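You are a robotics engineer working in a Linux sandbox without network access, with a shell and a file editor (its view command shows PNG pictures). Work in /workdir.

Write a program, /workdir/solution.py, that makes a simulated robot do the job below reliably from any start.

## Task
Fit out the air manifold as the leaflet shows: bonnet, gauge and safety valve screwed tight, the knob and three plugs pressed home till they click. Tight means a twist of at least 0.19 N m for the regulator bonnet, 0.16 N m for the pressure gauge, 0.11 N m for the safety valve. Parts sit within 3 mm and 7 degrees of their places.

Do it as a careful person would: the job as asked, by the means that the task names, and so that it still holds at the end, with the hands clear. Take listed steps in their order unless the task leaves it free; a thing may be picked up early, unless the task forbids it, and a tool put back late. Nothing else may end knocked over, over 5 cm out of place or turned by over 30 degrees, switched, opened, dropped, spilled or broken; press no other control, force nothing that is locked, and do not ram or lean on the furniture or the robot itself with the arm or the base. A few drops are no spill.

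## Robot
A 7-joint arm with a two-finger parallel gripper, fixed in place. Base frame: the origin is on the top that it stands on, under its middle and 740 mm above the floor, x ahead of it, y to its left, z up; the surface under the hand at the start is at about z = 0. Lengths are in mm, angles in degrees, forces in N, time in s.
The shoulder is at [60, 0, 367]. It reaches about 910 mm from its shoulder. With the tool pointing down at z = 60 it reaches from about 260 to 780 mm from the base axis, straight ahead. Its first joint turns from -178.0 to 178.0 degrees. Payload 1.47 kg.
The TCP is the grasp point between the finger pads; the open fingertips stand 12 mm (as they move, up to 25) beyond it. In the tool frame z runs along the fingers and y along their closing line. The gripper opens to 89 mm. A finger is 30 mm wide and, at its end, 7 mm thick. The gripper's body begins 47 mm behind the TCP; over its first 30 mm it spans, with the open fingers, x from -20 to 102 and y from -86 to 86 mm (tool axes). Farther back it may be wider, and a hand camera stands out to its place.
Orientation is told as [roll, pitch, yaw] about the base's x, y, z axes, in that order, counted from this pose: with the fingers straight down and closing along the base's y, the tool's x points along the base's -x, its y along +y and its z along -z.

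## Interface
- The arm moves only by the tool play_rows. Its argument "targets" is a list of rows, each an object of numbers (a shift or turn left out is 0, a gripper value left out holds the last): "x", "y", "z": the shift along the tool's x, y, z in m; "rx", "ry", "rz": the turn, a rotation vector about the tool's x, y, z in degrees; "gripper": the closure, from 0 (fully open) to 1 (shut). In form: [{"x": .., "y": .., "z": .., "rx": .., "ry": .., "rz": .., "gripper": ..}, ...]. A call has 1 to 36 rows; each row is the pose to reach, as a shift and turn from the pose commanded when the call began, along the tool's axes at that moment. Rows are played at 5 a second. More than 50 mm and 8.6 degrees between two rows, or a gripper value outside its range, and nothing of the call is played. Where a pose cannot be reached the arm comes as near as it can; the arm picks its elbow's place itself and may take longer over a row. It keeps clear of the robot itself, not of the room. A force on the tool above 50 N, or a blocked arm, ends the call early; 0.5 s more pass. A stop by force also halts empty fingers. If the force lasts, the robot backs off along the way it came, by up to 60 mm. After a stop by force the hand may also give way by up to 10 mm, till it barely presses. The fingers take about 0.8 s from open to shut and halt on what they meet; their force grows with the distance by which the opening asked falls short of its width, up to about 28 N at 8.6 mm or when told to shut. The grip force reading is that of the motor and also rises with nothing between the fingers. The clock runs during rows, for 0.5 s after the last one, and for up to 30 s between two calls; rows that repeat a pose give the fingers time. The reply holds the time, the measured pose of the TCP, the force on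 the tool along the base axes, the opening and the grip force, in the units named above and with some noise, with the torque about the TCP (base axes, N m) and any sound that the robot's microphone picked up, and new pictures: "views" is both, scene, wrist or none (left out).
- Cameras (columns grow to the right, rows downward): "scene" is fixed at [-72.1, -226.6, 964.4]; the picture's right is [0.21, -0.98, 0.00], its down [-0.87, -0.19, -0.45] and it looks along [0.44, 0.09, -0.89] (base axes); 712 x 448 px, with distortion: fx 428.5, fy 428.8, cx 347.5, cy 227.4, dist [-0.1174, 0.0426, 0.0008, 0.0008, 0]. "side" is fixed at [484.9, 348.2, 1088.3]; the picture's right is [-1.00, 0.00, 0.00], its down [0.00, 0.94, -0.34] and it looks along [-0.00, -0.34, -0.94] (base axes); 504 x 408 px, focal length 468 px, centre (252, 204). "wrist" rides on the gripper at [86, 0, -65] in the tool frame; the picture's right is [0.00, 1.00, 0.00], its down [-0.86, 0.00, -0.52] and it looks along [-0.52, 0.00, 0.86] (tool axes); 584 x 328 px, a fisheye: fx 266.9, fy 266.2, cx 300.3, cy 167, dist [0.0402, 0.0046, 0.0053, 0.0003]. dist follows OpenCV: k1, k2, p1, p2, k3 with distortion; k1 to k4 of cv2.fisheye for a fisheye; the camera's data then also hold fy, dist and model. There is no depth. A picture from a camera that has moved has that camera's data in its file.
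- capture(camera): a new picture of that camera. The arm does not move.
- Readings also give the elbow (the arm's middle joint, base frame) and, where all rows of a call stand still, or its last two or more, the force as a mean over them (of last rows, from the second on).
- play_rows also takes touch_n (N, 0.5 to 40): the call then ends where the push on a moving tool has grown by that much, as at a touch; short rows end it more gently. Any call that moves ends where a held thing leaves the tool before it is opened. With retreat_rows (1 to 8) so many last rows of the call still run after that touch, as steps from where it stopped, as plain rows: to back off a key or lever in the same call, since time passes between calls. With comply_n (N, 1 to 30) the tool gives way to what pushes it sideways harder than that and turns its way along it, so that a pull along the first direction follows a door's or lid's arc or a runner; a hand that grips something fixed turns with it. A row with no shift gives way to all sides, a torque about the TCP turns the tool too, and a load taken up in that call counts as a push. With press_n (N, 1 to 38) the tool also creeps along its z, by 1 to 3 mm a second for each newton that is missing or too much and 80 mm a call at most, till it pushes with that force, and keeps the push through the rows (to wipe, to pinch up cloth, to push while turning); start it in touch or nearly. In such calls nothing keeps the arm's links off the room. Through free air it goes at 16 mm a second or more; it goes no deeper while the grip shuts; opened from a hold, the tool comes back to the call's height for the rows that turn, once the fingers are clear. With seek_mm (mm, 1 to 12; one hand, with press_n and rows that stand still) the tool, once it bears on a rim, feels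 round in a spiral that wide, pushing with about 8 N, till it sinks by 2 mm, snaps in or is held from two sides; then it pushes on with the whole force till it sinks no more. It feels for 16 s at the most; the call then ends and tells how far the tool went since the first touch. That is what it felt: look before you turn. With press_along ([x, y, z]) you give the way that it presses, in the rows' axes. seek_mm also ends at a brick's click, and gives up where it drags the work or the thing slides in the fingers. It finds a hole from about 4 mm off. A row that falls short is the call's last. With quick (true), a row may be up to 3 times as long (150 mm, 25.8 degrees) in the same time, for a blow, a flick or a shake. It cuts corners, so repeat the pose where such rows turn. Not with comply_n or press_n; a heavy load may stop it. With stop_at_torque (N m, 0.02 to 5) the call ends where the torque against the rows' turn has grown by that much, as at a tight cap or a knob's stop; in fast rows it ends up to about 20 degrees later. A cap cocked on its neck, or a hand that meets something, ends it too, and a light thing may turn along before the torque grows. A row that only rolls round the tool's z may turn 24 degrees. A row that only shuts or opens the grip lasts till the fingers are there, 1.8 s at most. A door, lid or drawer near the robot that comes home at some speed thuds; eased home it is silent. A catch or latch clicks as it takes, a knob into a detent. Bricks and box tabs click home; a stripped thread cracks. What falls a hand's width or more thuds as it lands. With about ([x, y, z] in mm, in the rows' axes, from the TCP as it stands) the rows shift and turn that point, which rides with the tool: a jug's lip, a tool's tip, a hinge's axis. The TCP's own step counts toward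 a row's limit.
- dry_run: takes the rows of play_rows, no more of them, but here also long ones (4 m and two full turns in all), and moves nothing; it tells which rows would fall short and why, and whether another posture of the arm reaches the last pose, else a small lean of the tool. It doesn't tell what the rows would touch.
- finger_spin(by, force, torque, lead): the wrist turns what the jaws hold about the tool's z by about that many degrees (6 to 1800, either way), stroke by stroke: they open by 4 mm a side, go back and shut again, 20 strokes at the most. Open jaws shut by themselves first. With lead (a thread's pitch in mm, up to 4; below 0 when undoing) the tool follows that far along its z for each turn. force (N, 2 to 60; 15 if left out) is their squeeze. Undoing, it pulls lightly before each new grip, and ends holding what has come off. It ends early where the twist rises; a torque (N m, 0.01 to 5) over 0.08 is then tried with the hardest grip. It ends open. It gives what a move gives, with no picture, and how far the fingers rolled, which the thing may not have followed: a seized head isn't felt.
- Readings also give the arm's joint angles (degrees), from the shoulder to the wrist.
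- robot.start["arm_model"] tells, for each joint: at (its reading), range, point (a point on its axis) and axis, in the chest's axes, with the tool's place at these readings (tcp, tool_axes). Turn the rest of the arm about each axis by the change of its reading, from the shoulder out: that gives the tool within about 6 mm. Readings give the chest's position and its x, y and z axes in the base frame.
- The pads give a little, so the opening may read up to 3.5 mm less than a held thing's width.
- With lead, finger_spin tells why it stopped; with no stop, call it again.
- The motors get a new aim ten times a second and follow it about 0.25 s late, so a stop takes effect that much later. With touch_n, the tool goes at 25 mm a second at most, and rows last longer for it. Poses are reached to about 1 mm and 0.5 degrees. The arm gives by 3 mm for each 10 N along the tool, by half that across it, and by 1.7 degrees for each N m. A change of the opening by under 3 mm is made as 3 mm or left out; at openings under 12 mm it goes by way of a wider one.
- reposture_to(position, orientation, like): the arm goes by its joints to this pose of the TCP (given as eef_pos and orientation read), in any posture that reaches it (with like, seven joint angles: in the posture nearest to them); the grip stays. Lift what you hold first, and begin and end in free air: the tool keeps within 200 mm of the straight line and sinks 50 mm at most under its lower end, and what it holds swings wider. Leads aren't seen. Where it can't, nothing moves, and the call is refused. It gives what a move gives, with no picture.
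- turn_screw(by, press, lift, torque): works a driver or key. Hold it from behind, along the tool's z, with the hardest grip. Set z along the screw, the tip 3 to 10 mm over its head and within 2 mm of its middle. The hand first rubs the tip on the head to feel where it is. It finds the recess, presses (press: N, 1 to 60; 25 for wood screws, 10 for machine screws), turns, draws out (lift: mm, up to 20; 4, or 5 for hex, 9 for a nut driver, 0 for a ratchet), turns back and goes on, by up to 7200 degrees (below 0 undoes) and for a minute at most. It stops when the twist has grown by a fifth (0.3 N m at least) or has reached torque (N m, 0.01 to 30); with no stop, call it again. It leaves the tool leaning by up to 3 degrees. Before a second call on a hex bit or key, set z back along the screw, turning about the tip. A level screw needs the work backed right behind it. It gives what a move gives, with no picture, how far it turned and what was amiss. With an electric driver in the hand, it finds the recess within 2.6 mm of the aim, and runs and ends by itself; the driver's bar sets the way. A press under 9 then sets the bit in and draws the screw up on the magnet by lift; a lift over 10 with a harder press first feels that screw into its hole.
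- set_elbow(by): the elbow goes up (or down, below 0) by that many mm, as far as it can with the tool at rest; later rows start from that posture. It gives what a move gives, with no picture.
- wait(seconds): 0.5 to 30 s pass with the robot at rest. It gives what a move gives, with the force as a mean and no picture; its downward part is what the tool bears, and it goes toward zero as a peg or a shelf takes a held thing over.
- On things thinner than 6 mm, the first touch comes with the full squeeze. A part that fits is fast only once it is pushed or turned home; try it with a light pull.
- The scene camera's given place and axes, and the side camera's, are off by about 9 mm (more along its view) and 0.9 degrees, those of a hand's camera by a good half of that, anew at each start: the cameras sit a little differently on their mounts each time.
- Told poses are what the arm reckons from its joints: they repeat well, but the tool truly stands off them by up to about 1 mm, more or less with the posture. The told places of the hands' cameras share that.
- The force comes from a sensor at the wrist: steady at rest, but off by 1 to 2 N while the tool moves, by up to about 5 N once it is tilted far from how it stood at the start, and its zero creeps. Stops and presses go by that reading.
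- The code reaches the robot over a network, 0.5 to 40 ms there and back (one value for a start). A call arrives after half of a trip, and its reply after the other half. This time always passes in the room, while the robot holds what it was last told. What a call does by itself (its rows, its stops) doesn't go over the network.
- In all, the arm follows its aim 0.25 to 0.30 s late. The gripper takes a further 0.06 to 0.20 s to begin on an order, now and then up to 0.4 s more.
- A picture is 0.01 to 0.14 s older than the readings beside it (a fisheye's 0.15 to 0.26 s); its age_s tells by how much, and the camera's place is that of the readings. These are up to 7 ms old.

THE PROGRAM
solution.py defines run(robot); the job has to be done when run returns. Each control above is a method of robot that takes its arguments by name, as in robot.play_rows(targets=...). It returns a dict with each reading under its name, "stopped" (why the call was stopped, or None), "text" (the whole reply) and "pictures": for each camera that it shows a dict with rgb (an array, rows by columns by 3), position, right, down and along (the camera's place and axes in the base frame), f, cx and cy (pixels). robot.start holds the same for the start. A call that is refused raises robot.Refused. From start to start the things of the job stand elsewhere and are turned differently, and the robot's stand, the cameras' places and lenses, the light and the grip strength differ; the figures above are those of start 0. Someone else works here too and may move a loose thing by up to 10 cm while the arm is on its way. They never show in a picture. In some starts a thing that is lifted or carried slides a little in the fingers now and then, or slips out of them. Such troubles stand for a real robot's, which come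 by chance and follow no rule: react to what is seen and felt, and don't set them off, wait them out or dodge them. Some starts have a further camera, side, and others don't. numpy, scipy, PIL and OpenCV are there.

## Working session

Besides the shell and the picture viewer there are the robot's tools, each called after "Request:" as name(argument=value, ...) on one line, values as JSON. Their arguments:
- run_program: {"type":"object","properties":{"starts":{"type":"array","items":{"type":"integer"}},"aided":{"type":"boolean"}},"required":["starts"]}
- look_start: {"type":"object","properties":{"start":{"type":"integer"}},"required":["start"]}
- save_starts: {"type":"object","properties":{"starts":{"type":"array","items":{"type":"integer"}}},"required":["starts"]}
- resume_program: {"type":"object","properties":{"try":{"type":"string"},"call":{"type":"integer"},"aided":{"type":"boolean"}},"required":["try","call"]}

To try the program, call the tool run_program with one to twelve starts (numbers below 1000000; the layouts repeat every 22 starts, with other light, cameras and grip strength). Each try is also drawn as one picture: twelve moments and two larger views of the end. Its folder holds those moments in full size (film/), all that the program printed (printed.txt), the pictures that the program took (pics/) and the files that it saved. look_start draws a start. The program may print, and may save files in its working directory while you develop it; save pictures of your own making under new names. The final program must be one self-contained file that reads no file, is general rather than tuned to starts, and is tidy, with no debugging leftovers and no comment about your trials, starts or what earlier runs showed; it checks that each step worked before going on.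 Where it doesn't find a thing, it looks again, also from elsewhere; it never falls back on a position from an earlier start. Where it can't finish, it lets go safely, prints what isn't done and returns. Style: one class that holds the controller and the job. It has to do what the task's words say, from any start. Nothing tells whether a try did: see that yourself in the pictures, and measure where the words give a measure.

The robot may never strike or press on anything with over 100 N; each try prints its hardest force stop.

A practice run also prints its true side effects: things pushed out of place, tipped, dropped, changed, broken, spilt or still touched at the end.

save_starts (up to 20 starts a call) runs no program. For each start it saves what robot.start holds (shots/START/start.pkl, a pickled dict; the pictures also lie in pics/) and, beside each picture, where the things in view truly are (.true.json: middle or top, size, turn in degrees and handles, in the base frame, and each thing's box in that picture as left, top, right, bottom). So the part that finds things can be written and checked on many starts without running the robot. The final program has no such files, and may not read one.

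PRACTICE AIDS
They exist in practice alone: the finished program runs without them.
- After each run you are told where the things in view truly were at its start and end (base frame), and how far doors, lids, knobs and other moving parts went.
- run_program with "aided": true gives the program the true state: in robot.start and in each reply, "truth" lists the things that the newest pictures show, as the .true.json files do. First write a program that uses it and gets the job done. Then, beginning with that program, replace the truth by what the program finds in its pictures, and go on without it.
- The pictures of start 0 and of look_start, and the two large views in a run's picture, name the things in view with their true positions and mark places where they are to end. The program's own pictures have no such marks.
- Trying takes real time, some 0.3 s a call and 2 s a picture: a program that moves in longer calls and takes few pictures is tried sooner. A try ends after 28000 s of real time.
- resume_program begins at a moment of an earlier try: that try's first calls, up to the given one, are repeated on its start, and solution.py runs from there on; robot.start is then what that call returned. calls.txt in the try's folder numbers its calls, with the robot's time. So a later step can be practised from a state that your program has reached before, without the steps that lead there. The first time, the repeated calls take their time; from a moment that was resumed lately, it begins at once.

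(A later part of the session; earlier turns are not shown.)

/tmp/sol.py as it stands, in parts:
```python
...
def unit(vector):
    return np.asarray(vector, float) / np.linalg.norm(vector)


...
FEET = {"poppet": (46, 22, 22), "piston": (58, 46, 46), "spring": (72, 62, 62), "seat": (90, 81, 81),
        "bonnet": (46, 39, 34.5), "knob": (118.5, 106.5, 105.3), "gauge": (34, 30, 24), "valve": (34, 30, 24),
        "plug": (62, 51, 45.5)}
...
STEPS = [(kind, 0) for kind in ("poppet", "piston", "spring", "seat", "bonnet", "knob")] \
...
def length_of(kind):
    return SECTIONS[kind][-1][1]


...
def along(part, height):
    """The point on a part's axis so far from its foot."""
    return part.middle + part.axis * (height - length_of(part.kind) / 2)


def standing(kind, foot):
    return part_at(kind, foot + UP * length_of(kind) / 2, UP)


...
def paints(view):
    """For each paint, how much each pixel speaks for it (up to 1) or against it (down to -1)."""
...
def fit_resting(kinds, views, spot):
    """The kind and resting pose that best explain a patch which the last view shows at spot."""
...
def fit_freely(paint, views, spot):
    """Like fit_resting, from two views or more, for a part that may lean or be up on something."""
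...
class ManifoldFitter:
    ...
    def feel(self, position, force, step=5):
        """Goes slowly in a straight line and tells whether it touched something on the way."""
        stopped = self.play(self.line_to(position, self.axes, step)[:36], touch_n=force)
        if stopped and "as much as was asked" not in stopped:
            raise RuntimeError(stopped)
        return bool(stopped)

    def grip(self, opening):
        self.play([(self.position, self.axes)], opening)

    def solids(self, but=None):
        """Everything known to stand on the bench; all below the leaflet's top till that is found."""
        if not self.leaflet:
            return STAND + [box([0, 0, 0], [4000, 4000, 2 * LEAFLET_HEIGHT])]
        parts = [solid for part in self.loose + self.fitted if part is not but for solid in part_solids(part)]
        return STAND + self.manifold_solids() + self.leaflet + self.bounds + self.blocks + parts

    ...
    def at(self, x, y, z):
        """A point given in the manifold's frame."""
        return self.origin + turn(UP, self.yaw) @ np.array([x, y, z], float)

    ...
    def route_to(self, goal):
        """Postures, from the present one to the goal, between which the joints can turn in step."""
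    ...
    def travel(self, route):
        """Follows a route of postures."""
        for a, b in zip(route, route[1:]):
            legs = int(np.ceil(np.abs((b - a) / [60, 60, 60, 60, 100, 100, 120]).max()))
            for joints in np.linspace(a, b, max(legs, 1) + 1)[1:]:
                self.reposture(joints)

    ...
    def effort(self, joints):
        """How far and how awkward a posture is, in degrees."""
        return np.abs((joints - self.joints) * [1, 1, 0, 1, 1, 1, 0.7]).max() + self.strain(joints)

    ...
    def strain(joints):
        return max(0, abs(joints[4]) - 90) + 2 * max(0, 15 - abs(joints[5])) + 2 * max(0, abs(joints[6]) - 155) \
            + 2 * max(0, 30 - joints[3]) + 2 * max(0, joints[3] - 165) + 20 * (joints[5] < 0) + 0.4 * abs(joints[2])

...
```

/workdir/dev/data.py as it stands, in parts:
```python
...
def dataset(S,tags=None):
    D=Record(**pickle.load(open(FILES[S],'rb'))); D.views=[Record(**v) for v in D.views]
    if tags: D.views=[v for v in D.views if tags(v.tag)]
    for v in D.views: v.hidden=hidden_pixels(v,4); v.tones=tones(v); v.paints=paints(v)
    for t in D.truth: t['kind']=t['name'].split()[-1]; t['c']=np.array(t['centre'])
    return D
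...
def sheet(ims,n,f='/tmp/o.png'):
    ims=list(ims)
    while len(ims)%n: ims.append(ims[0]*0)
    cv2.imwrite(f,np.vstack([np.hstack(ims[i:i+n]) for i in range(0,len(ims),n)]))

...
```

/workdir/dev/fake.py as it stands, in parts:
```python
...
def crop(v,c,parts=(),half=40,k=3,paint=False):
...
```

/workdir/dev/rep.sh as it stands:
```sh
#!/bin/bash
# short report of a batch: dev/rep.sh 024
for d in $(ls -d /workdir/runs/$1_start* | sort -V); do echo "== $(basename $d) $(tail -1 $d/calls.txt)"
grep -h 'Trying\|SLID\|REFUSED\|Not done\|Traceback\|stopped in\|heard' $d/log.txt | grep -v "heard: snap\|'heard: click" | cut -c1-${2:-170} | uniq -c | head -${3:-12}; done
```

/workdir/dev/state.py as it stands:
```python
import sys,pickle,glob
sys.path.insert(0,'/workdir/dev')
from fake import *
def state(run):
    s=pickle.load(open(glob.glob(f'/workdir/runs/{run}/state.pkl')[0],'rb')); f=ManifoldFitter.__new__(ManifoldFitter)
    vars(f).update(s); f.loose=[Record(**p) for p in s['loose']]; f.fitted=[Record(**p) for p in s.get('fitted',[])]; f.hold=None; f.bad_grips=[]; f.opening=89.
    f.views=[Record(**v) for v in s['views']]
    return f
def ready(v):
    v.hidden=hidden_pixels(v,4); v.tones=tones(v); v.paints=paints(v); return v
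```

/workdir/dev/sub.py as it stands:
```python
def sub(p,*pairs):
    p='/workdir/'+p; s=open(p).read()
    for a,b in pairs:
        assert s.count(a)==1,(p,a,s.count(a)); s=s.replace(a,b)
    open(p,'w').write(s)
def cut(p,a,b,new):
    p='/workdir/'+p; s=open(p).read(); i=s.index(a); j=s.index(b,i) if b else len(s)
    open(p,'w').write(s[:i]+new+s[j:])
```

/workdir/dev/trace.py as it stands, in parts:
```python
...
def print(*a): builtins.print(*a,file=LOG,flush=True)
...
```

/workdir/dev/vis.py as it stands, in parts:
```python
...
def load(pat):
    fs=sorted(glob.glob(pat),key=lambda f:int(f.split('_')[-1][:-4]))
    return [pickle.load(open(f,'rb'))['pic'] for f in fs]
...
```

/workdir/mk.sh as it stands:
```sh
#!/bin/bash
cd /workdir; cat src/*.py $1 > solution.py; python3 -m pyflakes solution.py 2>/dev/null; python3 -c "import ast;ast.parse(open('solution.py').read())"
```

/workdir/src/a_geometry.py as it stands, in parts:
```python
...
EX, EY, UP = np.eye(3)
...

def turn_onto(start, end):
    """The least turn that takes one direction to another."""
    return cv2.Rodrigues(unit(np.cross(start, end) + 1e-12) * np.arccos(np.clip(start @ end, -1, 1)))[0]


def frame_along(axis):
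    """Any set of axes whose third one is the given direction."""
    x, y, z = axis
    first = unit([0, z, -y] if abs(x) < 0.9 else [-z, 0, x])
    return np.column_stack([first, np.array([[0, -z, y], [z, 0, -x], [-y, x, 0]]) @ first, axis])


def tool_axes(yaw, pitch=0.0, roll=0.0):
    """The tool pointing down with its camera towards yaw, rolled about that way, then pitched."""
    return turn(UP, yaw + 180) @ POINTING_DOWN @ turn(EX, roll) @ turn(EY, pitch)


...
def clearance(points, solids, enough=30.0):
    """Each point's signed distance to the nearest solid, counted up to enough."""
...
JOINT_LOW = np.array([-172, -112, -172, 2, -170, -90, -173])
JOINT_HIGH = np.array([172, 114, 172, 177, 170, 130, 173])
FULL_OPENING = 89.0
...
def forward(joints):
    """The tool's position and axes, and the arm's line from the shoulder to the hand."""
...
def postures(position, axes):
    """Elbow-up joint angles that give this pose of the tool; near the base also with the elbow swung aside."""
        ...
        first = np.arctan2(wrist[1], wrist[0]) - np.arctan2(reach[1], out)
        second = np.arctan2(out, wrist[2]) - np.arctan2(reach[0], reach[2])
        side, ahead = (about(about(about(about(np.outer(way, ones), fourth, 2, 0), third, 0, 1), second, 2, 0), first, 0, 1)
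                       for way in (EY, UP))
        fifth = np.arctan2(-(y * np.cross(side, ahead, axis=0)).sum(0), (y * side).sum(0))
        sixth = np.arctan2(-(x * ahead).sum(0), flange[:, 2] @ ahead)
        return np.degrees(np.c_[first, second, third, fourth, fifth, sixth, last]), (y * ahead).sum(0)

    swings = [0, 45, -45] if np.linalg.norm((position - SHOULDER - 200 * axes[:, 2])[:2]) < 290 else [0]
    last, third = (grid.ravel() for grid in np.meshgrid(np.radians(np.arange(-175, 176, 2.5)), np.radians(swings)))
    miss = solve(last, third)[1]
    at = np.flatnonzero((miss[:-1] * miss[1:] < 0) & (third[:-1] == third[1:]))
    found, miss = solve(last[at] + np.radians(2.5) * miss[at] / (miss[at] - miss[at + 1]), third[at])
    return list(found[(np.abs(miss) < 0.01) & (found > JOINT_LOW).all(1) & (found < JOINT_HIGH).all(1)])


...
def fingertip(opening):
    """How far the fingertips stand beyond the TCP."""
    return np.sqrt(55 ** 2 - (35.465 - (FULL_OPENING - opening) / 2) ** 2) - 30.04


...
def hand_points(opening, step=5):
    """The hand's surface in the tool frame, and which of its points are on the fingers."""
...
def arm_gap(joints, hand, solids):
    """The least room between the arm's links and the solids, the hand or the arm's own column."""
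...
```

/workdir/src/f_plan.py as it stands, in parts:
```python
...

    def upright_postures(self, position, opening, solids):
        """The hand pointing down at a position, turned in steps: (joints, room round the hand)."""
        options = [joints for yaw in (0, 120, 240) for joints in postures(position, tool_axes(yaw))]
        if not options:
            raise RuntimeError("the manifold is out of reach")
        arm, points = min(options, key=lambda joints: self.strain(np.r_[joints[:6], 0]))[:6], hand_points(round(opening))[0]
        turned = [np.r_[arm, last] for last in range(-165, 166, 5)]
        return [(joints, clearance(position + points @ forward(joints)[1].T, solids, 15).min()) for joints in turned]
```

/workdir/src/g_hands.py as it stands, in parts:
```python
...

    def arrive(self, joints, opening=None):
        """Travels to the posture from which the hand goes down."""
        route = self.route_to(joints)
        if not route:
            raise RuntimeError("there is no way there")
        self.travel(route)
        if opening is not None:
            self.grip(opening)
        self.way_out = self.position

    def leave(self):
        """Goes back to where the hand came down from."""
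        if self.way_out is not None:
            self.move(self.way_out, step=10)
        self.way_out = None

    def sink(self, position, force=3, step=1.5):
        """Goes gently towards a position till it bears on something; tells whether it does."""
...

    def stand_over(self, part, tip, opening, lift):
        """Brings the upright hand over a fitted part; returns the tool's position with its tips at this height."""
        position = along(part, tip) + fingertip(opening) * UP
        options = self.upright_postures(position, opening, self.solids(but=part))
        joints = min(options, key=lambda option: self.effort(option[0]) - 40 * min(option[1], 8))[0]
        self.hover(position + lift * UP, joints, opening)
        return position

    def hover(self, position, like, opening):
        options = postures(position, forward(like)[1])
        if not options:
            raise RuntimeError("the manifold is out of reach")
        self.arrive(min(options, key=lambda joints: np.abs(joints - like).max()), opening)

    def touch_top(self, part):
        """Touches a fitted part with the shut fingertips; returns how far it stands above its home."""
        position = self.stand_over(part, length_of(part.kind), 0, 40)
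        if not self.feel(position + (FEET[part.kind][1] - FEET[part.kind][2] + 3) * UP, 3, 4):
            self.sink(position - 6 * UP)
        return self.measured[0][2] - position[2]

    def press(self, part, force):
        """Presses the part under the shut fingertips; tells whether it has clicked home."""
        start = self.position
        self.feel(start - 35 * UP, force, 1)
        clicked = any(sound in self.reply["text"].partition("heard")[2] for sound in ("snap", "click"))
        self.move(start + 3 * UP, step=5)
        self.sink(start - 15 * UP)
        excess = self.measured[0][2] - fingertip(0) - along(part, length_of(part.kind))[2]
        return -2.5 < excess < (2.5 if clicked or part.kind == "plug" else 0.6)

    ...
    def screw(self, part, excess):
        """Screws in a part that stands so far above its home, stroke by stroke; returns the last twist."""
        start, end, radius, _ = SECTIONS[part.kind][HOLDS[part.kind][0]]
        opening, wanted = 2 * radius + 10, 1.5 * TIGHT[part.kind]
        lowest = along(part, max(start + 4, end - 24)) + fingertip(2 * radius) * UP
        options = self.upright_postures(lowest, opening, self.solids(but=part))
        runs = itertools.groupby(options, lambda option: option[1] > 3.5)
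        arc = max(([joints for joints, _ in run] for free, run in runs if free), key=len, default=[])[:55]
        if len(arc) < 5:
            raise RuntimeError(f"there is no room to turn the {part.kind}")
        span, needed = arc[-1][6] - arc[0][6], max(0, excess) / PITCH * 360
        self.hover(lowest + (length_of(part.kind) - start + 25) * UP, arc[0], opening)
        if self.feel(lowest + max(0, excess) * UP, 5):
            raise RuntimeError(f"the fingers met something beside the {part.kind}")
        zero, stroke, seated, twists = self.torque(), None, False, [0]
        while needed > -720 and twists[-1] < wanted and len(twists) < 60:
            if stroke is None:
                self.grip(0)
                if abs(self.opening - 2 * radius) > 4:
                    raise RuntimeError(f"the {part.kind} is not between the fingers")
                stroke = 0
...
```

```bash
cd /workdir && cat > /tmp/e.py <<'E'
import sys; sys.path.insert(0,'/workdir/dev')
from sub import *
sub('src/a_geometry.py',("JOINT_HIGH = np.array([172, 114, 172, 177, 170, 130, 173])","JOINT_HIGH = np.array([172, 114, 172, 179, 170, 130, 173])"),
 ("[0, 45, -45] if","[0, 35, -35, 60, -60] if"))
cut('src/a_geometry.py','def turn_onto','def frame_along','')
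cut('src/f_plan.py','    def upright_postures',None,'''    def upright_postures(self, position, lift, opening, solids):
        """The hand pointing down so far above a position, turned in steps: (joints, room round the hand down there)."""
        points = hand_points(round(opening))[0]
        options = [joints for yaw in (0, 120, 240) for joints in postures(position + lift * UP, tool_axes(yaw))
                   if arm_gap(joints, position[None], solids) > 20]
        if not options:
            raise RuntimeError("the manifold is out of reach")
        arm = min(options, key=lambda joints: self.strain(np.r_[joints[:6], 0]))[:6]
        turned = [np.r_[arm, last] for last in range(-165, 166, 5)]
        hands = [position + points @ forward(joints)[1].T for joints in turned]
        return [(joints, min(clearance(hand, solids, 15).min(), arm_gap(joints, hand[::7] + lift * UP, solids)))
                for joints, hand in zip(turned, hands)]
''')
cut('src/g_hands.py','    def arrive','    def leave','''    def arrive(self, joints, opening=None):
        """Travels to the posture from which the hand goes down."""
        if opening is not None and self.opening > opening - 4:
            self.grip(opening and opening + 6)
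        route = self.route_to(joints)
        if not route:
            raise RuntimeError("there is no way there")
        self.travel(route)
        if opening:
            self.grip(opening)
        self.way_out = self.position

''')
cut('src/g_hands.py','    def stand_over','    def press','''    def touch_top(self, part):
        """Touches a fitted part with the shut fingertips; returns how far it stands above its home."""
        position = along(part, length_of(part.kind)) + fingertip(0) * UP
        options = self.upright_postures(position, 40, 0, self.solids(but=part))
        self.arrive(min(options, key=lambda option: self.effort(option[0]) - 40 * min(option[1], 8))[0], 0)
        if not self.feel(position + (FEET[part.kind][1] - FEET[part.kind][2] + 3) * UP, 3, 4):
            self.sink(position - 6 * UP)
        return self.measured[0][2] - position[2]

''')
sub('src/g_hands.py',("self.upright_postures(lowest, opening, self.solids(but=part))","self.upright_postures(lowest, length_of(part.kind) - start + 25, opening, self.solids(but=part))"),
("        self.hover(lowest + (length_of(part.kind) - start + 25) * UP, arc[0], opening)\n","        self.arrive(arc[0], opening)\n"))
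E
python3 /tmp/e.py; cat > /tmp/t8.py <<'E'
import sys; sys.path.insert(0,'/workdir/dev')
from state import *
for r in '024_start5','024_start3','024_start0':
  f=state(r); f.opening=0.; f.joints=np.array([0,0,0,90,0,90,0.])
  f.fitted=[standing(k,f.at(x,0,FEET[k][2])) for k,x in STEPS]
  for p in f.fitted[4:]:
    t=time.time(); position = along(p, length_of(p.kind)) + fingertip(0) * UP
    o=f.upright_postures(position,40,0,f.solids(but=p)); b=min(o, key=lambda option: f.effort(option[0]) - 40 * min(option[1], 8)); t=time.time()-t
    print(r,p.kind,position.round(),b[0].round(),round(b[1]),len(f.route_to(b[0]) or []),round(t,2))
E
python3 /tmp/t8.py
```

```text
024_start5 bonnet [450. 222. 142.] [ 30.   9.   0. 132.   0.  39.   0.] -7 2 0.04
024_start5 knob [450. 222. 149.] [ 30.   8.   0. 132.   0.  40.  35.] 7 2 0.04
024_start5 gauge [400. 173.  89.] [ 27.   7.   0. 147.   0.  26. -70.] 11 2 0.05
024_start5 valve [358. 131. 100.] [ 24.  -4.   0. 159.  -0.  25. -95.] 15 2 0.05
024_start5 plug [326.  99. 108.] [  20.  -14.    0.  166.   -0.   27. -105.] 15 2 0.04
024_start5 plug [297.  71. 108.] [  17.  -22.    0.  173.    0.   29. -115.] 15 2 0.04
024_start5 plug [269.  43. 108.] [ -11.  -35.   35.  178.   34.   37. -125.] 15 2 0.04
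024_start3 bonnet [ 424. -210.  143.] [-30.   5.   0. 138.  -0.  37.   0.] -7 2 0.02
024_start3 knob [ 424. -210.  149.] [-30.   4.   0. 138.  -0.  38. -35.] 7 2 0.02
024_start3 gauge [ 354. -210.   89.] [-36.   4.   0. 151.   0.  24. -90.] 10 3 0.03
024_start3 valve [ 294. -210.  100.] [ -42.   -6.    0.  161.   -0.   25. -100.] 15 2 0.02
024_start3 plug [ 249. -210.  109.] [ -48.  -14.    0.  167.    0.   27. -105.] 15 2 0.03
024_start3 plug [ 209. -210.  109.] [ -55.  -20.    0.  171.   -0.   28. -115.] 15 2 0.03
024_start3 plug [ 169. -210.  109.] [ -62.  -25.    0.  175.   -0.   30. -120.] 15 2 0.03
024_start0 bonnet [ 525. -110.  143.] [-13.  14.   0. 126.   0.  41.   0.] -7 2 0.02
024_start0 knob [ 525. -110.  149.] [-13.  13.   0. 126.   0.  42.  35.] 7 2 0.02
024_start0 gauge [ 455. -110.   89.] [-16.  11.   0. 142.   0.  27. -70.] 10 3 0.03
024_start0 valve [ 395. -110.  100.] [-18.   0.   0. 153.   0.  26. -90.] 15 2 0.02
024_start0 plug [ 350. -110.  109.] [ -21.   -9.    0.  161.    0.   27. -100.] 15 2 0.02
024_start0 plug [ 310. -110.  109.] [ -24.  -16.    0.  168.    0.   28. -110.] 15 2 0.03
024_start0 plug [ 270. -110.  109.] [ -28.  -25.    0.  175.    0.   30. -120.] 15 2 0.03
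```

```bash
cd /workdir && ./mk.sh dev/trace.py && echo "LIMIT=2000" >> solution.py
```

```text
(no output)
```

Request:
run_program(starts=[44,45,46,47,48,49,50,51,52,53,54,55], aided=true)

```text
start 44: the simulator could not run this start; take another

start 45: the program ran to its end; ended at 1587 s after 961 calls; force stops 0; side effects: none; picture: runs/025_start45/film.png
truly, at the start (base frame, mm): valve poppet middle [829.0, 130.0, 18.0], turned -180.0 degrees; nylon piston middle [500.0, 123.0, 13.0], turned 70.0 degrees; coil spring middle [423.0, 245.0, 14.0], turned -149.0 degrees; spring seat middle [463.0, 311.0, 9.0], turned 27.0 degrees; regulator bonnet middle [684.0, 375.0, 21.0], turned -78.0 degrees; regulator knob middle [388.0, 210.0, 10.0], turned -139.0 degrees; pressure gauge middle [539.0, 424.0, 21.0], turned 149.0 degrees; safety valve middle [543.0, 297.0, 11.0], turned 160.0 degrees; blanking plug middle [287.0, 196.0, 9.0], turned -176.0 degrees; blanking plug middle [556.0, 41.0, 9.0], turned 89.0 degrees; blanking plug middle [281.0, -140.0, 9.0], turned -145.0 degrees; leaflet middle [602.0, -151.0, 133.0], turned -136.0 degrees; plug block middle [424.0, -42.0, 12.0], turned -135.0 degrees
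truly, at the end (base frame, mm): valve poppet middle [520.0, 223.0, 40.0], turned -157.0 degrees; nylon piston middle [500.0, 123.0, 13.0], turned 70.0 degrees; coil spring middle [423.0, 245.0, 14.0], turned -149.0 degrees; spring seat middle [463.0, 311.0, 9.0], turned 27.0 degrees; regulator bonnet middle [684.0, 375.0, 21.0], turned -78.0 degrees; regulator knob middle [388.0, 210.0, 10.0], turned -139.0 degrees; pressure gauge middle [539.0, 424.0, 21.0], turned 149.0 degrees; safety valve middle [543.0, 297.0, 11.0], turned 160.0 degrees; blanking plug middle [287.0, 196.0, 9.0], turned -176.0 degrees; blanking plug middle [556.0, 41.0, 9.0], turned 89.0 degrees; blanking plug middle [281.0, -140.0, 9.0], turned -145.0 degrees; drilled block middle [622.0, 156.0, 9.0], turned -135.0 degrees; flask cup middle [1089.0, 226.0, 232.0], turned -135.0 degrees; vacuum flask middle [1089.0, 226.0, 127.0], turned -135.0 degrees
Not done: poppet, piston, spring, seat, bonnet, knob, gauge, valve, plug, plug, plug (the piston was not found).
 calls 961 t 1587.2

start 46: the program did not end by itself; ended at 1248 s after 663 calls; force stops 0; side effects: none; picture: runs/025_start46/film.png
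truly, at the start (base frame, mm): valve poppet middle [702.0, -82.0, 18.0], turned 150.0 degrees; nylon piston middle [643.0, 84.0, 13.0], turned -104.0 degrees; coil spring middle [624.0, 20.0, 14.0], turned 165.0 degrees; spring seat middle [688.0, -311.0, 9.0], turned -32.0 degrees; regulator bonnet middle [741.0, 34.0, 21.0], turned 105.0 degrees; regulator knob middle [123.0, -330.0, 10.0], turned 48.0 degrees; pressure gauge middle [619.0, -134.0, 21.0], turned 158.0 degrees; safety valve middle [297.0, -285.0, 11.0], turned 19.0 degrees; blanking plug middle [364.0, -30.0, 9.0], turned -5.0 degrees; blanking plug middle [473.0, -166.0, 9.0], turned 134.0 degrees; blanking plug middle [198.0, -123.0, 9.0], turned 18.0 degrees; leaflet middle [416.0, -447.0, 133.0], turned 180.0 degrees; plug block middle [270.0, -230.0, 12.0], turned 180.0 degrees; drilled block middle [550.0, -230.0, 9.0], turned 180.0 degrees
truly, at the end (base frame, mm): valve poppet middle [525.0, -110.0, 40.0], turned 60.0 degrees; nylon piston middle [643.0, 84.0, 13.0], turned -104.0 degrees; coil spring middle [624.0, 20.0, 14.0], turned 165.0 degrees; spring seat middle [688.0, -311.0, 9.0], turned -32.0 degrees; regulator bonnet middle [741.0, 34.0, 21.0], turned 105.0 degrees; regulator knob middle [123.0, -330.0, 10.0], turned 48.0 degrees; pressure gauge middle [619.0, -134.0, 21.0], turned 158.0 degrees; safety valve middle [297.0, -285.0, 11.0], turned 19.0 degrees; blanking plug middle [458.0, 121.0, 9.0], turned 0.0 degrees; blanking plug middle [473.0, -166.0, 9.0], turned 134.0 degrees; blanking plug middle [474.0, 0.0, 9.0], turned 31.0 degrees; drilled block middle [550.0, -230.0, 9.0], turned 180.0 degrees

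start 47: the simulator could not run this start; take another

start 48: the simulator could not run this start; take another

start 49: the simulator could not run this start; take another

start 50: the simulator could not run this start; take another

start 51: the simulator could not run this start; take another

start 52: the simulator could not run this start; take another

start 53: the simulator could not run this start; take another

start 54: the simulator could not run this start; take another

start 55: the program ran to its end; ended at 1735 s after 872 calls; force stops 0; side effects: none; picture: runs/025_start55/film.png
truly, at the start (base frame, mm): valve poppet middle [687.0, -206.0, 18.0], turned -79.0 degrees; nylon piston middle [661.0, -58.0, 13.0], turned -51.0 degrees; coil spring middle [469.0, 50.0, 14.0], turned -20.0 degrees; spring seat middle [709.0, -69.0, 9.0], turned -94.0 degrees; regulator bonnet middle [725.0, -398.0, 21.0], turned 140.0 degrees; regulator knob middle [434.0, -54.0, 10.0], turned 12.0 degrees; pressure gauge middle [765.0, -225.0, 21.0], turned 41.0 degrees; safety valve middle [233.0, -281.0, 11.0], turned -155.0 degrees; blanking plug middle [148.0, -174.0, 9.0], turned -63.0 degrees; blanking plug middle [561.0, -344.0, 9.0], turned 142.0 degrees; blanking plug middle [180.0, -227.0, 9.0], turned 103.0 degrees; leaflet middle [431.0, -514.0, 133.0], turned 178.0 degrees; plug block middle [363.0, -295.0, 12.0], turned -168.0 degrees
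truly, at the end (base frame, mm): valve poppet middle [575.0, -160.0, 40.0], turned 146.0 degrees; nylon piston middle [576.0, -160.0, 59.0], turned -21.0 degrees; coil spring middle [576.0, -160.0, 76.0], turned -139.0 degrees; spring seat middle [576.0, -160.0, 90.0], turned -124.0 degrees; regulator bonnet middle [575.0, -160.0, 76.0], turned 125.0 degrees; regulator knob middle [575.0, -160.0, 115.0], turned -122.0 degrees; pressure gauge middle [505.0, -160.0, 45.0], turned 65.0 degrees; safety valve middle [445.0, -160.0, 50.0], turned 111.0 degrees; blanking plug middle [320.0, -160.0, 65.0], turned 68.0 degrees; blanking plug middle [400.0, -160.0, 65.0], turned -134.0 degrees; blanking plug middle [360.0, -160.0, 65.0], turned 98.0 degrees; plug block middle [363.0, -295.0, 12.0], turned -168.0 degrees; drilled block middle [600.0, -280.0, 9.0], turned 180.0 degrees; leaflet middle [431.0, -514.0, 133.0], turned 178.0 degrees
Done: the manifold is fitted out.
 calls 872 t 1734.6
```

```bash
cd /workdir; ls runs | grep 025; ls runs/025_start4[4-7]; dev/rep.sh 025 200 14; cat runs/025_start46/printed.txt | tail -5; free -m; df -h /workdir | tail -1
```

```text
025_start44
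025_start45
025_start46
025_start47
025_start48
025_start49
025_start50
025_start51
025_start52
025_start53
025_start54
025_start55
runs/025_start44:
log.txt
pics
printed.txt
solution.py

runs/025_start45:
calls.txt
film
film.png
log.txt
pics
printed.txt
solution.py
state.pkl
steps.pkl

runs/025_start46:
calls.txt
film
film.png
log.txt
pics
printed.txt
solution.py

runs/025_start47:
log.txt
pics
printed.txt
solution.py
== 025_start44 
== 025_start45 961 1587.2 s play_rows
      1 Trying again: the held thing left the tool; the commanded pose is now the measured one.
      1 Trying again: the poppet was not in its place.
      9 Trying again: the piston was not found.
      1 Not done: poppet, piston, spring, seat, bonnet, knob, gauge, valve, plug, plug, plug (the piston was not found).
== 025_start46 663 1248.1 s capture
      5 Trying again: the piston was not found.
== 025_start47 
      1 Trying again: the plug is no longer there.
== 025_start48 
      1 Trying again: the fingers closed on 0.0 mm, which is not the piston.
== 025_start49 
== 025_start50 
      1     SLID w 27.6 TRUE [210.0, 475.0, 112.0] d[-0.3  0.2 -2.6] tilt 0 expect tilt 0 tool [ 0.3  0.1 -2.6]
== 025_start51 
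      1 Trying again: the held thing left the tool; the commanded pose is now the measured one.
      1     SLID w 51.8 TRUE [166.0, 460.0, 72.0] d[-0.  -0.3 -0.3] tilt 91 expect tilt 94 tool [-0.   0.3 -0.3]
      1     SLID w 51.8 TRUE [120.0, 444.0, 72.0] d[ 0.5  0.2 -0.2] tilt 91 expect tilt 94 tool [-0.2 -0.5 -0.2]
== 025_start52 
      1     SLID w 18.0 TRUE [439.0, 39.0, 69.0] d[ 1.1 -1.7 -0.4] tilt 90 expect tilt 90 tool [ 2.   0.2 -0.4]
      1     SLID w 18.0 TRUE [321.0, 349.0, 70.0] d[ 2.1 -0.9 -0.7] tilt 90 expect tilt 90 tool [ 2.1  0.9 -0.7]
== 025_start53 
      1     SLID w 18.0 TRUE [-21.0, 464.0, 69.0] d[ 1.   1.8 -0.4] tilt 90 expect tilt 90 tool [ 2.   0.  -0.4]
== 025_start54 
== 025_start55 872 1734.6 s play_rows
               total        used        free      shared  buff/cache   available
Mem:            3984         374        3384          13         451        3610
Swap:              0           0           0
/dev/vda        252G  3.3G   78G   5% /tail: cannot open '/workdir/runs/025_start44/calls.txt' for reading: No such file or directory
tail: cannot open '/workdir/runs/025_start47/calls.txt' for reading: No such file or directory
tail: cannot open '/workdir/runs/025_start48/calls.txt' for reading: No such file or directory
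tail: cannot open '/workdir/runs/025_start49/calls.txt' for reading: No such file or directory
tail: cannot open '/workdir/runs/025_start50/calls.txt' for reading: No such file or directory
tail: cannot open '/workdir/runs/025_start51/calls.txt' for reading: No such file or directory
tail: cannot open '/workdir/runs/025_start52/calls.txt' for reading: No such file or directory
tail: cannot open '/workdir/runs/025_start53/calls.txt' for reading: No such file or directory
tail: cannot open '/workdir/runs/025_start54/calls.txt' for reading: No such file or directory
```

```bash
cd /workdir && for d in runs/025_*; do echo "$d $(ls $d/pics | wc -l) pics; $(stat -c %y $d/log.txt | cut -c12-19) first $(stat -c %y $d/solution.py | cut -c12-19) $(ls -l --time-style=full-iso $d/pics | sed -n '2p;$p' | awk '{print substr($7,1,8)}' | tr '\n' ' ')  $(tail -1 $d/log.txt | cut -c1-110)"; done; dmesg 2>/dev/null | tail -5; cat runs/025_start44/printed.txt | tail; cat runs/025_start46/printed.txt | tail; cat /sys/fs/cgroup/memory.max /sys/fs/cgroup/memory.events 2>/dev/null; uptime
```

```text
runs/025_start44 108 pics; 18:32:54 first 18:08:18 00:00:00 00:00:00   TRUE [720.0, -205.0, 9.0] d[-153.8  211.4    0. ] tilt 0 #147-153 t226 inspect(<piston [567.7   5.7  13. ] ax[
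runs/025_start45 482 pics; 19:32:22 first 18:08:18 00:00:00 00:00:00   Not done: poppet, piston, spring, seat, bonnet, knob, gauge, valve, plug, plug, plug (the piston was not found
runs/025_start46 336 pics; 19:14:16 first 18:08:40 00:00:00 00:00:00   #643-650 t1209 secure(<poppet [ 524.1 -109.5   40. ] ax[  0   0 100] m0.00>) -> None
runs/025_start47 112 pics; 18:46:01 first 18:09:04 00:00:00 00:00:00   #266-266 t505 plan(<bonnet [594.3  20.4  42. ] ax[  0   0 100] m0.86> [ 424.4 -209.5   -0.4] 200) -> (<grip sl
runs/025_start48 86 pics; 18:34:43 first 18:08:18 00:00:00 00:00:00   #174-181 t318 inspect(<piston [567.1 613.8  13. ] ax[  0   0 100] m0.86>) -> None
runs/025_start49 116 pics; 18:46:05 first 18:08:38 00:00:00 00:00:00   #283-285 t498 last_look -> ([-0. -0.  0.] R)
runs/025_start50 144 pics; 19:00:06 first 18:08:16 00:00:00 00:00:00   #421-431 t834 secure(<knob [209.9 475.  115.5] ax[  0   0 100] m0.00>) -> None
runs/025_start51 74 pics; 18:25:59 first 18:08:40 00:00:00 00:00:00   #132-132 t191 plan(<plug [291.  370.9   9. ] ax[ 99 -13   0] m0.86> None 100) -> (<grip sl90 w18 c2 tipH24> <a
runs/025_start52 50 pics; 18:12:29 first 18:09:05 00:00:00 00:00:00       SLID w 18.0 TRUE [321.0, 349.0, 70.0] d[ 2.1 -0.9 -0.7] tilt 90 expect tilt 90 tool [ 2.1  0.9 -0.7]
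runs/025_start53 56 pics; 18:12:22 first 18:08:41 00:00:00 00:00:00   #93-93 t134 plan(<bonnet [132.  569.8  21.5] ax[   2 -100   -9] m0.92> None 100) -> (<grip sl-50 w38 c25 tipH4
runs/025_start54 68 pics; 18:25:44 first 18:09:07 00:00:00 00:00:00   #115-121 t182 secure(<poppet [483.1 186.8  39.8] ax[  0   0 100] m0.00>) -> None
runs/025_start55 200 pics; 19:29:17 first 18:09:07 00:00:00 00:00:00   Done: the manifold is fitted out.
 19:33:58 up  6:24,  0 users,  load average: 0.07, 0.25, 2.23
```

```bash
cd /workdir && for s in 44 45 46 48; do echo == $s; grep -h "inspect(<piston\|inspect(<seat" runs/025_start$s/log.txt | head -4 | cut -c1-230; done; echo; grep -v "^   #" runs/025_start55/log.txt | grep -v "last_look\|plan(\|secure(" | cut -c1-150 | awk '{print}' | head -90
```

```text
== 44
TRUE [720.0, -205.0, 9.0] d[-153.8  211.4    0. ] tilt 0 #147-153 t226 inspect(<piston [567.7   5.7  13. ] ax[  0   0 100] m0.80>) -> <seat [566.2   6.4   9. ] ax[  0   0 100] m0.76>
== 45
TRUE [463.0, 311.0, 9.0] d[  35.5 -189.1    0. ] tilt 0 #207-215 t386 inspect(<piston [498.2 122.8  13. ] ax[  0   0 100] m0.67>) -> <seat [498.5 121.9   9. ] ax[  0   0 100] m0.72>
== 46
TRUE [688.0, -311.0, 9.0] d[-46.8 395.8   0. ] tilt 0 #163-169 t293 inspect(<piston [642.2  84.1  13. ] ax[  0   0 100] m0.99>) -> <seat [641.2  84.8   9. ] ax[  0   0 100] m0.86>
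#234-241 t439 inspect(<piston [ 219.7 -423.5   14. ] ax[ 99 -17   0] m0.46>) -> None
== 48
TRUE [567.0, 614.0, 13.0] d[ 0.1 -0.2  0. ] tilt 0 #153-159 t279 inspect(<piston [567.3 614.2  13. ] ax[  0   0 100] m0.96>) -> <piston [567.1 613.8  13. ] ax[  0   0 100] m0.86>
#174-181 t318 inspect(<piston [567.1 613.8  13. ] ax[  0   0 100] m0.86>) -> None

#0-4 t4 find_manifold() -> None
#4-13 t13 find_leaflet() -> None
#13-41 t50 calibrate() -> None
#41-61 t79 survey() -> None
TRUE [687.0, -206.0, 18.0] d[-0.3  0.6  0. ] tilt 0 #61-69 t96 inspect(<poppet [ 686.2 -204.4   18. ] ax[  0   0 100] m0.63>) -> <poppet [ 686.7 -205.
#69-82 t113 take -> None
p0.4 #82-91 t129 put_in -> None
#61-91 t129 bring(poppet 0) -> None
#91-96 t138 touch_top(<poppet [ 575.  -159.2   39.7] ax[  0   0 100] m0.00>) -> 0.66
TRUE [661.0, -58.0, 13.0] d[-0.8  0.9  0. ] tilt 0 #97-103 t149 inspect(<piston [658.7 -57.6  13. ] ax[  0   0 100] m0.80>) -> <piston [660.2 -57.1  1
#103-114 t167 take -> None
p0.6 #114-122 t182 put_in -> None
#97-122 t182 bring(piston 0) -> None
#122-127 t190 touch_top(<piston [ 575.  -159.2   58.7] ax[  0   0 100] m0.00>) -> 0.36
TRUE [469.0, 50.0, 14.0] d[0.  0.5 0. ] tilt 0 #128-135 t232 inspect(<spring [468.9  50.9  14. ] ax[  0   0 100] m0.76>) -> <spring [469.   50.5  14. 
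#135-147 t250 take -> None
p0.0 #147-155 t266 put_in -> None
#128-155 t266 bring(spring 0) -> None
#155-160 t274 touch_top(<spring [ 575.  -159.2   75.7] ax[  0   0 100] m0.00>) -> 0.26
TRUE [709.0, -69.0, 9.0] d[0.2 1.3 0. ] tilt 0 #161-167 t285 inspect(<seat [708.9 -68.    9. ] ax[  0   0 100] m0.90>) -> <seat [709.2 -67.7   9. ] ax
#167-178 t304 take -> None
p0.6 #178-186 t350 put_in -> None
#161-186 t350 bring(seat 0) -> None
#186-191 t360 touch_top(<seat [ 575.  -159.2   89.7] ax[  0   0 100] m0.00>) -> 0.26
TRUE [725.0, -398.0, 21.0] d[ 1.1 -0.3  0.5] tilt 95 #192-199 t371 inspect(<bonnet [ 726.9 -397.4   21.5] ax[-77  64  -9] m0.89>) -> <bonnet [ 726.1 -
#199-210 t391 take -> None
#210-219 t410 put_down -> None
TRUE [545.0, 71.0, 42.0] d[0.7 0.2 0. ] tilt 0 #219-227 t422 inspect(<bonnet [544.6  70.8  42. ] ax[  0   0 100] m1.00>) -> <bonnet [545.7  71.2  42. 
#227-239 t441 take -> None
p0.9 #239-249 t462 put_in -> None
#192-249 t462 bring(bonnet 0) -> None
#249-254 t470 touch_top(<bonnet [ 575.  -159.2   76.2] ax[  0   0 100] m0.00>) -> 4.86
T0.01 270 270 270 116 134! 4 T0.18 4 T0.20 4 T0.28 4 T0.30 #255-296 t612 screw(<bonnet [ 575.  -159.2   76.2] ax[  0   0 100] m0.00> 4.86) -> 0.29
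#297-303 t625 touch_top(<bonnet [ 575.  -159.2   76.2] ax[  0   0 100] m0.00>) -> 0.36
TRUE [434.0, -54.0, 10.0] d[ 0.2 -0.   0. ] tilt 0 #304-312 t638 inspect(<knob [433.6 -53.9  10. ] ax[  0   0 100] m0.85>) -> <knob [434.2 -54.   10. 
#312-325 t659 take -> None
p10.7 p11.8 p10.5 p10.9 p11.0 p0.6 #325-350 t699 put_in -> None
#304-350 t699 bring(knob 0) -> None
#350-355 t707 touch_top(<knob [ 575.  -159.2  115. ] ax[  0   0 100] m0.00>) -> 1.26
#355-359 t715 press(<knob [ 575.  -159.2  115. ] ax[  0   0 100] m0.00> 35) -> True
TRUE [765.0, -225.0, 21.0] d[ 0.5  1.4 -0.5] tilt 0 #360-367 t727 inspect(<gauge [ 765.3 -223.8   20.5] ax[  0   0 100] m0.61>) -> <gauge [ 765.5 -223
#367-378 t745 take -> None
#378-387 t760 put_down -> None
TRUE [466.0, 70.0, 21.0] d[-0.5  0.2 -0.5] tilt 0 #387-394 t772 inspect(<gauge [464.6  70.7  20.5] ax[  0   0 100] m1.00>) -> <gauge [465.5  70.2  20.
#394-406 t790 take -> None
p4.2 p-0.0 #406-418 t809 put_in -> None
#360-418 t809 bring(gauge 70) -> None
#418-423 t817 touch_top(<gauge [ 505.  -159.3   44.2] ax[  0   0 100] m0.00>) -> 6.06
T0.02 90 90 90 90 90 90 90 90 90 90 90 90 90 44 46 90 67! 4 T0.13 4 T0.16 4 T0.23 4 T0.27 #424-521 t1107 screw(<gauge [ 505.  -159.3   44.2] ax[  0   
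#522-527 t1117 touch_top(<gauge [ 505.  -159.3   44.2] ax[  0   0 100] m0.00>) -> 0.96
TRUE [233.0, -281.0, 11.0] d[0.7 0.1 0.5] tilt 94 #528-535 t1128 inspect(<valve [ 233.4 -280.2   11.5] ax[-91 -41  -7] m0.84>) -> <valve [ 233.7 -280.
#535-546 t1147 take -> None
#546-556 t1163 put_down -> None
TRUE [521.0, 70.0, 12.0] d[ 0.5  1.5 -0.5] tilt 94 #556-562 t1170 inspect(<valve [524.6  70.8  11.5] ax[-10 -99  -7] m1.00>) -> <valve [521.5  71.5  1
#562-577 t1192 take -> None
p4.0 p-0.3 #577-591 t1215 put_in -> None
#528-591 t1215 bring(valve 130) -> None
#591-597 t1226 touch_top(<valve [ 445.  -159.4   49.7] ax[  0   0 100] m0.00>) -> 6.06
T0.02 115 115 115 115 115 115 115 115 115 115 64 51 115 41! 4 T0.13 4 T0.12 4 T0.16 4 T0.19 #598-682 t1419 screw(<valve [ 445.  -159.4   49.7] ax[  0 
#683-688 t1430 touch_top(<valve [ 445.  -159.4   49.7] ax[  0   0 100] m0.00>) -> 0.56
TRUE [561.0, -344.0, 9.0] d[0.7 0.9 0. ] tilt 90 #689-696 t1442 inspect(<plug [ 561.6 -343.3    9. ] ax[ 81 -59   0] m0.90>) -> <plug [ 561.7 -343.1  
#696-708 t1461 take -> None
s-3.2/#708-717 t1477 put_down -> None
TRUE [468.0, 31.0, 9.0] d[-0.5 -0.   0. ] tilt 90 #717-723 t1484 inspect(<plug [464.7  30.7   9. ] ax[   0 -100    0] m1.00>) -> <plug [467.5  31.    
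#723-737 t1508 take -> None
s6.5/p-0.0 #737-749 t1529 put_in -> None
#689-749 t1529 bring(plug 175) -> None
#749-755 t1540 touch_top(<plug [ 400.  -159.4   64.7] ax[  0   0 100] m0.00>) -> 5.06
#755-759 t1549 press(<plug [ 400.  -159.4   64.7] ax[  0   0 100] m0.00> 35) -> True
TRUE [180.0, -227.0, 9.0] d[-0.7  0.2  0. ] tilt 90 #760-767 t1561 inspect(<plug [ 179.9 -227.     9. ] ax[-97 -24   0] m0.83>) -> <plug [ 179.3 -226.
#767-780 t1580 take -> None
s6.3/p-1.0 #780-790 t1599 put_in -> None
#760-790 t1599 bring(plug 215) -> None
#790-795 t1608 touch_top(<plug [ 360.  -159.5   64.7] ax[  0   0 100] m0.00>) -> 4.46
#795-799 t1616 press(<plug [ 360.  -159.5   64.7] ax[  0   0 100] m0.00> 35) -> True
TRUE [148.0, -174.0, 9.0] d[-0.5  1.   0. ] tilt 90 #800-807 t1626 inspect(<plug [ 147.4 -173.2    9. ] ax[-46  89   0] m0.86>) -> <plug [ 147.5 -173.
#807-820 t1648 take -> None
s-3.7/#820-830 t1666 put_down -> None
TRUE [463.0, 68.0, 9.0] d[-0.9  1.   0. ] tilt 90 #830-836 t1673 inspect(<plug [464.6  70.7   9. ] ax[-50  87   0] m1.00>) -> <plug [462.1  69.    9. 
#836-850 t1695 take -> None
s6.4/p-0.3 #850-861 t1714 put_in -> None
#800-861 t1714 bring(plug 255) -> None
#861-866 t1723 touch_top(<plug [ 320.  -159.6   64.7] ax[  0   0 100] m0.00>) -> 4.86
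#866-870 t1732 press(<plug [ 320.  -159.6   64.7] ax[  0   0 100] m0.00> 35) -> True
Done: the manifold is fitted out.
```

```bash
cd /workdir && cat > /tmp/t9.py <<'E'
import sys; sys.path.insert(0,'/workdir/dev')
from state import *
f=state('025_start45')
ims=[]
for c,kind in (([500,123,13.],'piston'),([463,311,9.],'seat')):
  c=np.array(c)
  vs=[v for v in f.views if abs(np.linalg.norm(v.origin-c)-210)<8 and (unit(c-v.origin)@v.axes[:,2])>0.995][:2]
  print(len(vs))
  vs=[ready(v) for v in vs]
  print({k:x.dtype for k,x in vs[0].paints.items()})
  for k in ('piston','seat'):
    p=fit_resting((k,),vs,c); print(kind,'as',k,p.middle,p.axis,p.score,p.match)
    q=fit_freely('grey',vs,c); print('   free',q.kind,q.middle,q.axis,q.score,q.match)
    ims+=[crop(v,c,[p],30,4) for v in vs]
  ims+=[crop(v,c,[],30,4,True) for v in vs]
sheet(ims,6)
E
python3 /tmp/t9.py
```

```text
2
{'yellow': dtype('float32'), 'red': dtype('float32'), 'green': dtype('float32'), 'blue': dtype('float32'), 'grey': dtype('float32'), 'light': dtype('float32'), 'dark': dtype('float32'), 'brown': dtype('float32')}
piston as piston [499.62 122.72  13.  ] [-0.  0.  1.] 398.7915092625789 0.5321536944346892
   free piston [497.65 120.96   6.86] [-0.32 -0.28 -0.91] 434.17766467476395 0.608393991914164
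piston as seat [498.47 121.88   9.  ] [-0.  0.  1.] 374.08638623146817 0.7195298676557113
   free piston [497.65 120.96   6.86] [-0.32 -0.28 -0.91] 434.17766467476395 0.608393991914164
0Traceback (most recent call last):
  File "/tmp/t9.py", line 10, in <module>
    print({k:x.dtype for k,x in vs[0].paints.items()})
                                ~~^^^
IndexError: list index out of range
```

View /tmp/o.png

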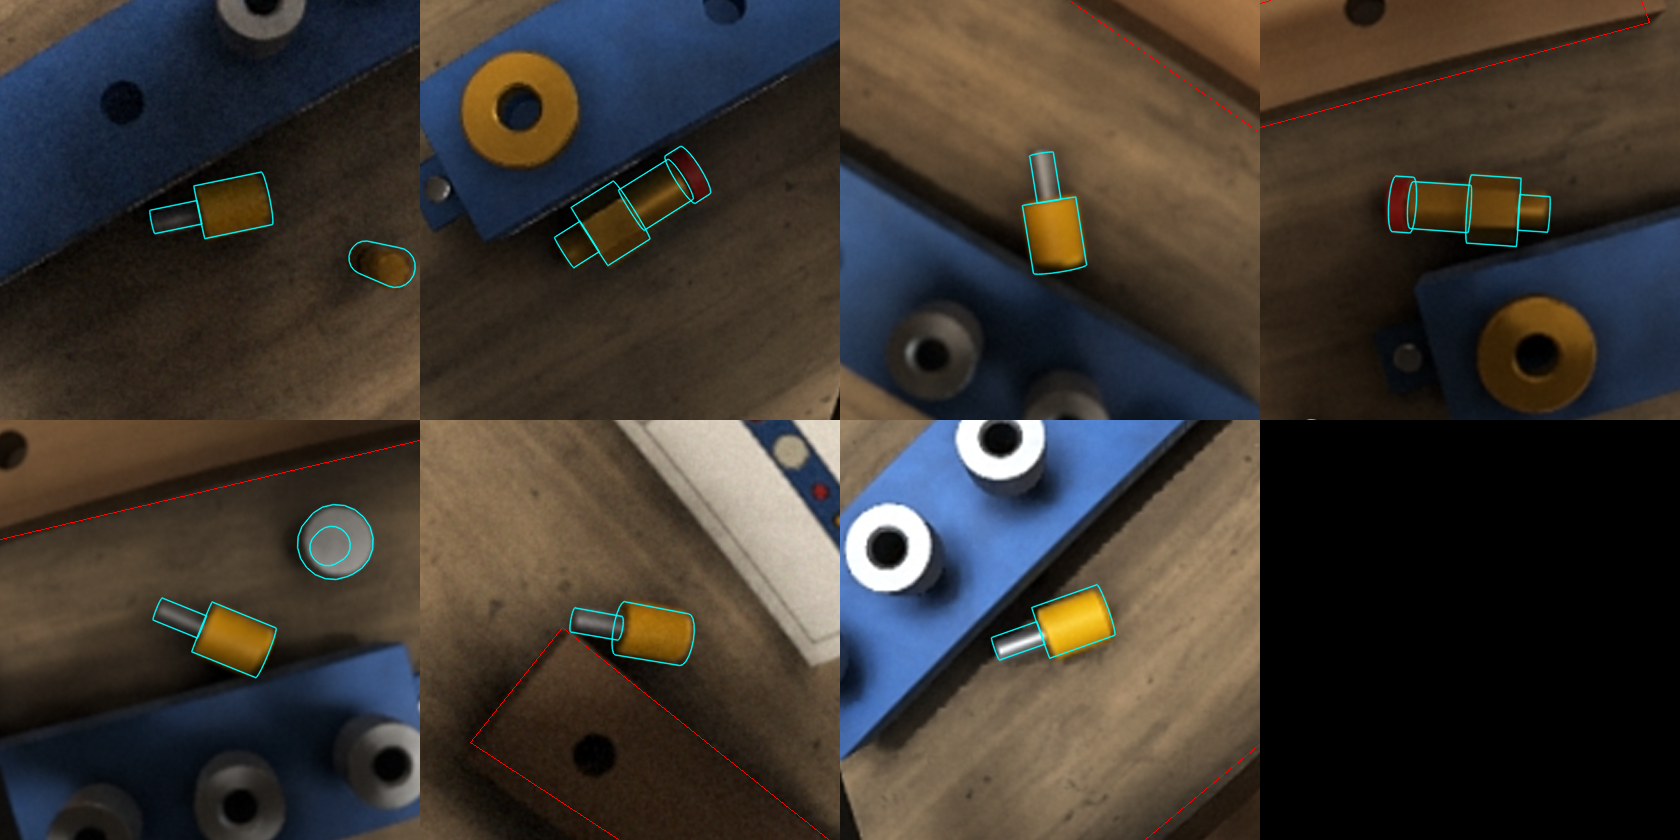

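```bash
cd /workdir && cat > /tmp/t9.py <<'E'
import sys; sys.path.insert(0,'/workdir/dev')
from state import *
ims=[]
for run,c,kind in (('025_start45',[500,123,13.],'piston'),('025_start55',[661,-58,13.],'piston'),('025_start55',[709,-69,9.],'seat')):
  f=state(run)
  c=np.array(c)
  vs=[v for v in f.views if abs(np.linalg.norm(v.origin-c)-210)<8 and (unit(c-v.origin)@v.axes[:,2])>0.995][:2]
  vs=[ready(v) for v in vs]
  for k in ('piston','seat'):
    p=fit_resting((k,),vs,c); print(kind,'as',k,p.middle,p.axis,p.score,p.match)
    ims+=[crop(v,c,[p],30,4) for v in vs]
  ims+=[crop(v,c,[],30,4,True) for v in vs]
sheet(ims,6)
D=dataset(STARTS[0],lambda t:False); print([v['tag'] for v in pickle.load(open(FILES[STARTS[0]],'rb'))['views']])
E
python3 /tmp/t9.py; cat /tmp/t4.py
```

```text
piston as piston [499.62 122.72  13.  ] [-0.  0.  1.] 398.7915092625789 0.5321536944346892
piston as seat [498.47 121.88   9.  ] [-0.  0.  1.] 374.08638623146817 0.7195298676557113
piston as piston [660.4  -57.08  13.  ] [ 0. -0.  1.] 496.8731105291254 0.685966083773066
piston as seat [659.84 -56.95   9.  ] [ 0. -0.  1.] 460.43950019560003 0.8924771120054987
seat as piston [708.41 -65.37  14.  ] [-0.04  1.    0.  ] 274.50553156524677 0.43841077658863736
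seat as seat [709.2 -67.6   9. ] [ 0. -0.  1.] 440.33413917958114 0.8246842493993364
['find', 'high', 'high', 'high', 'calib', 'calib', 'calib', 'calib', 'calib', 'calib', 'calib', 'survey', 'survey', 'survey', 'survey', 'survey', 'survey', 'blanking plug', 'blanking plug', 'flask cup', 'vacuum flask', 'valve poppet', 'spring seat', 'pressure gauge', 'blanking plug', 'safety valve', 'regulator bonnet', 'regulator knob', 'nylon piston', 'coil spring']
import sys; sys.path.insert(0,'/workdir/dev')
from fake import *
from multiprocessing import Pool
def one(S):
    out=[]; res=[]
    D=dataset(S,lambda t:t.split()[-1] in SECTIONS or t in('survey','calib')); f=world(S); f.loose=[]
    for v in D.views:
        if v.tag=='survey': f.scan(v)
    n0=' '.join(sorted(p.kind[:3] for p in f.loose))
    for v in D.views:
        k=v.tag.split()[-1]; c=on_level(v,v.centre,15)
        T=[t for t in v.truth if t['name']==v.tag]
        if not T: continue
        t=min(T,key=lambda t:np.linalg.norm(t['centre']-c)); tc=np.array(t['centre'])
        f.scan(v)
        p=min(f.loose,key=lambda p:np.linalg.norm(p.middle-tc))
        paint=[a for a in TELLTALES if p.kind in TELLTALES[a][1]][0]
        others=[w for w in D.views if 20<np.degrees(np.arccos(min(1,unit(w.origin-tc)@unit(v.origin-tc))))<50]
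        w=max(others,key=lambda w:sight(w,p)); vs=[f.cleared(w),f.cleared(v)]
        spot=min(patches(vs[-1],paint,50),key=lambda s:np.linalg.norm(s-p.middle))
        p=fit_resting(TELLTALES[paint][1],vs,spot)
        t0=time.time(); q=fit_freely(paint,vs,spot); dt=time.time()-t0
        e=p.middle-tc; tilt=np.degrees(np.arccos(p.axis[2]))
        res.append((k,np.linalg.norm(e[:2]),p.match,q.score/p.score,dt))
        fr=q.score>1.1*p.score
        if p.kind!=k or np.linalg.norm(e)>3 or abs(tilt-t['tilt'])>6 or fr:
            out.append(f"  {k}->{p.kind} at {tc} err {e} tilt {t['tilt']}->{tilt:.0f} match {p.match:.2f} sight {sight(w,p):.2f}"+('' if not fr else f" FREE {q.kind} x{q.score/p.score:.2f} err {q.middle-tc} tilt {np.degrees(np.arccos(q.axis[2])):.0f} match {q.match:.2f}"))
    n1=' '.join(sorted(p.kind[:3] for p in f.loose)); ok='bon gau kno pis plu plu plu pop sea spr val'
    return '\n'.join([f"S{S} L{S%22} "+('' if n0==ok else n0)+' | '+('' if n1==ok else n1)]+out),res
R=[]
with Pool(2) as p:
    for r,res in p.imap(one,STARTS): print(r,flush=True); R+=res
for k in SECTIONS:
    a=np.array([r[1:] for r in R if r[0]==k]); print(k,len(a),'err',np.percentile(a[:,0],[50,90,100]),'match',np.percentile(a[:,1],[0,10,50]),'free',np.percentile(a[:,2],[50,90]),a[:,3].mean().round(1))
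```

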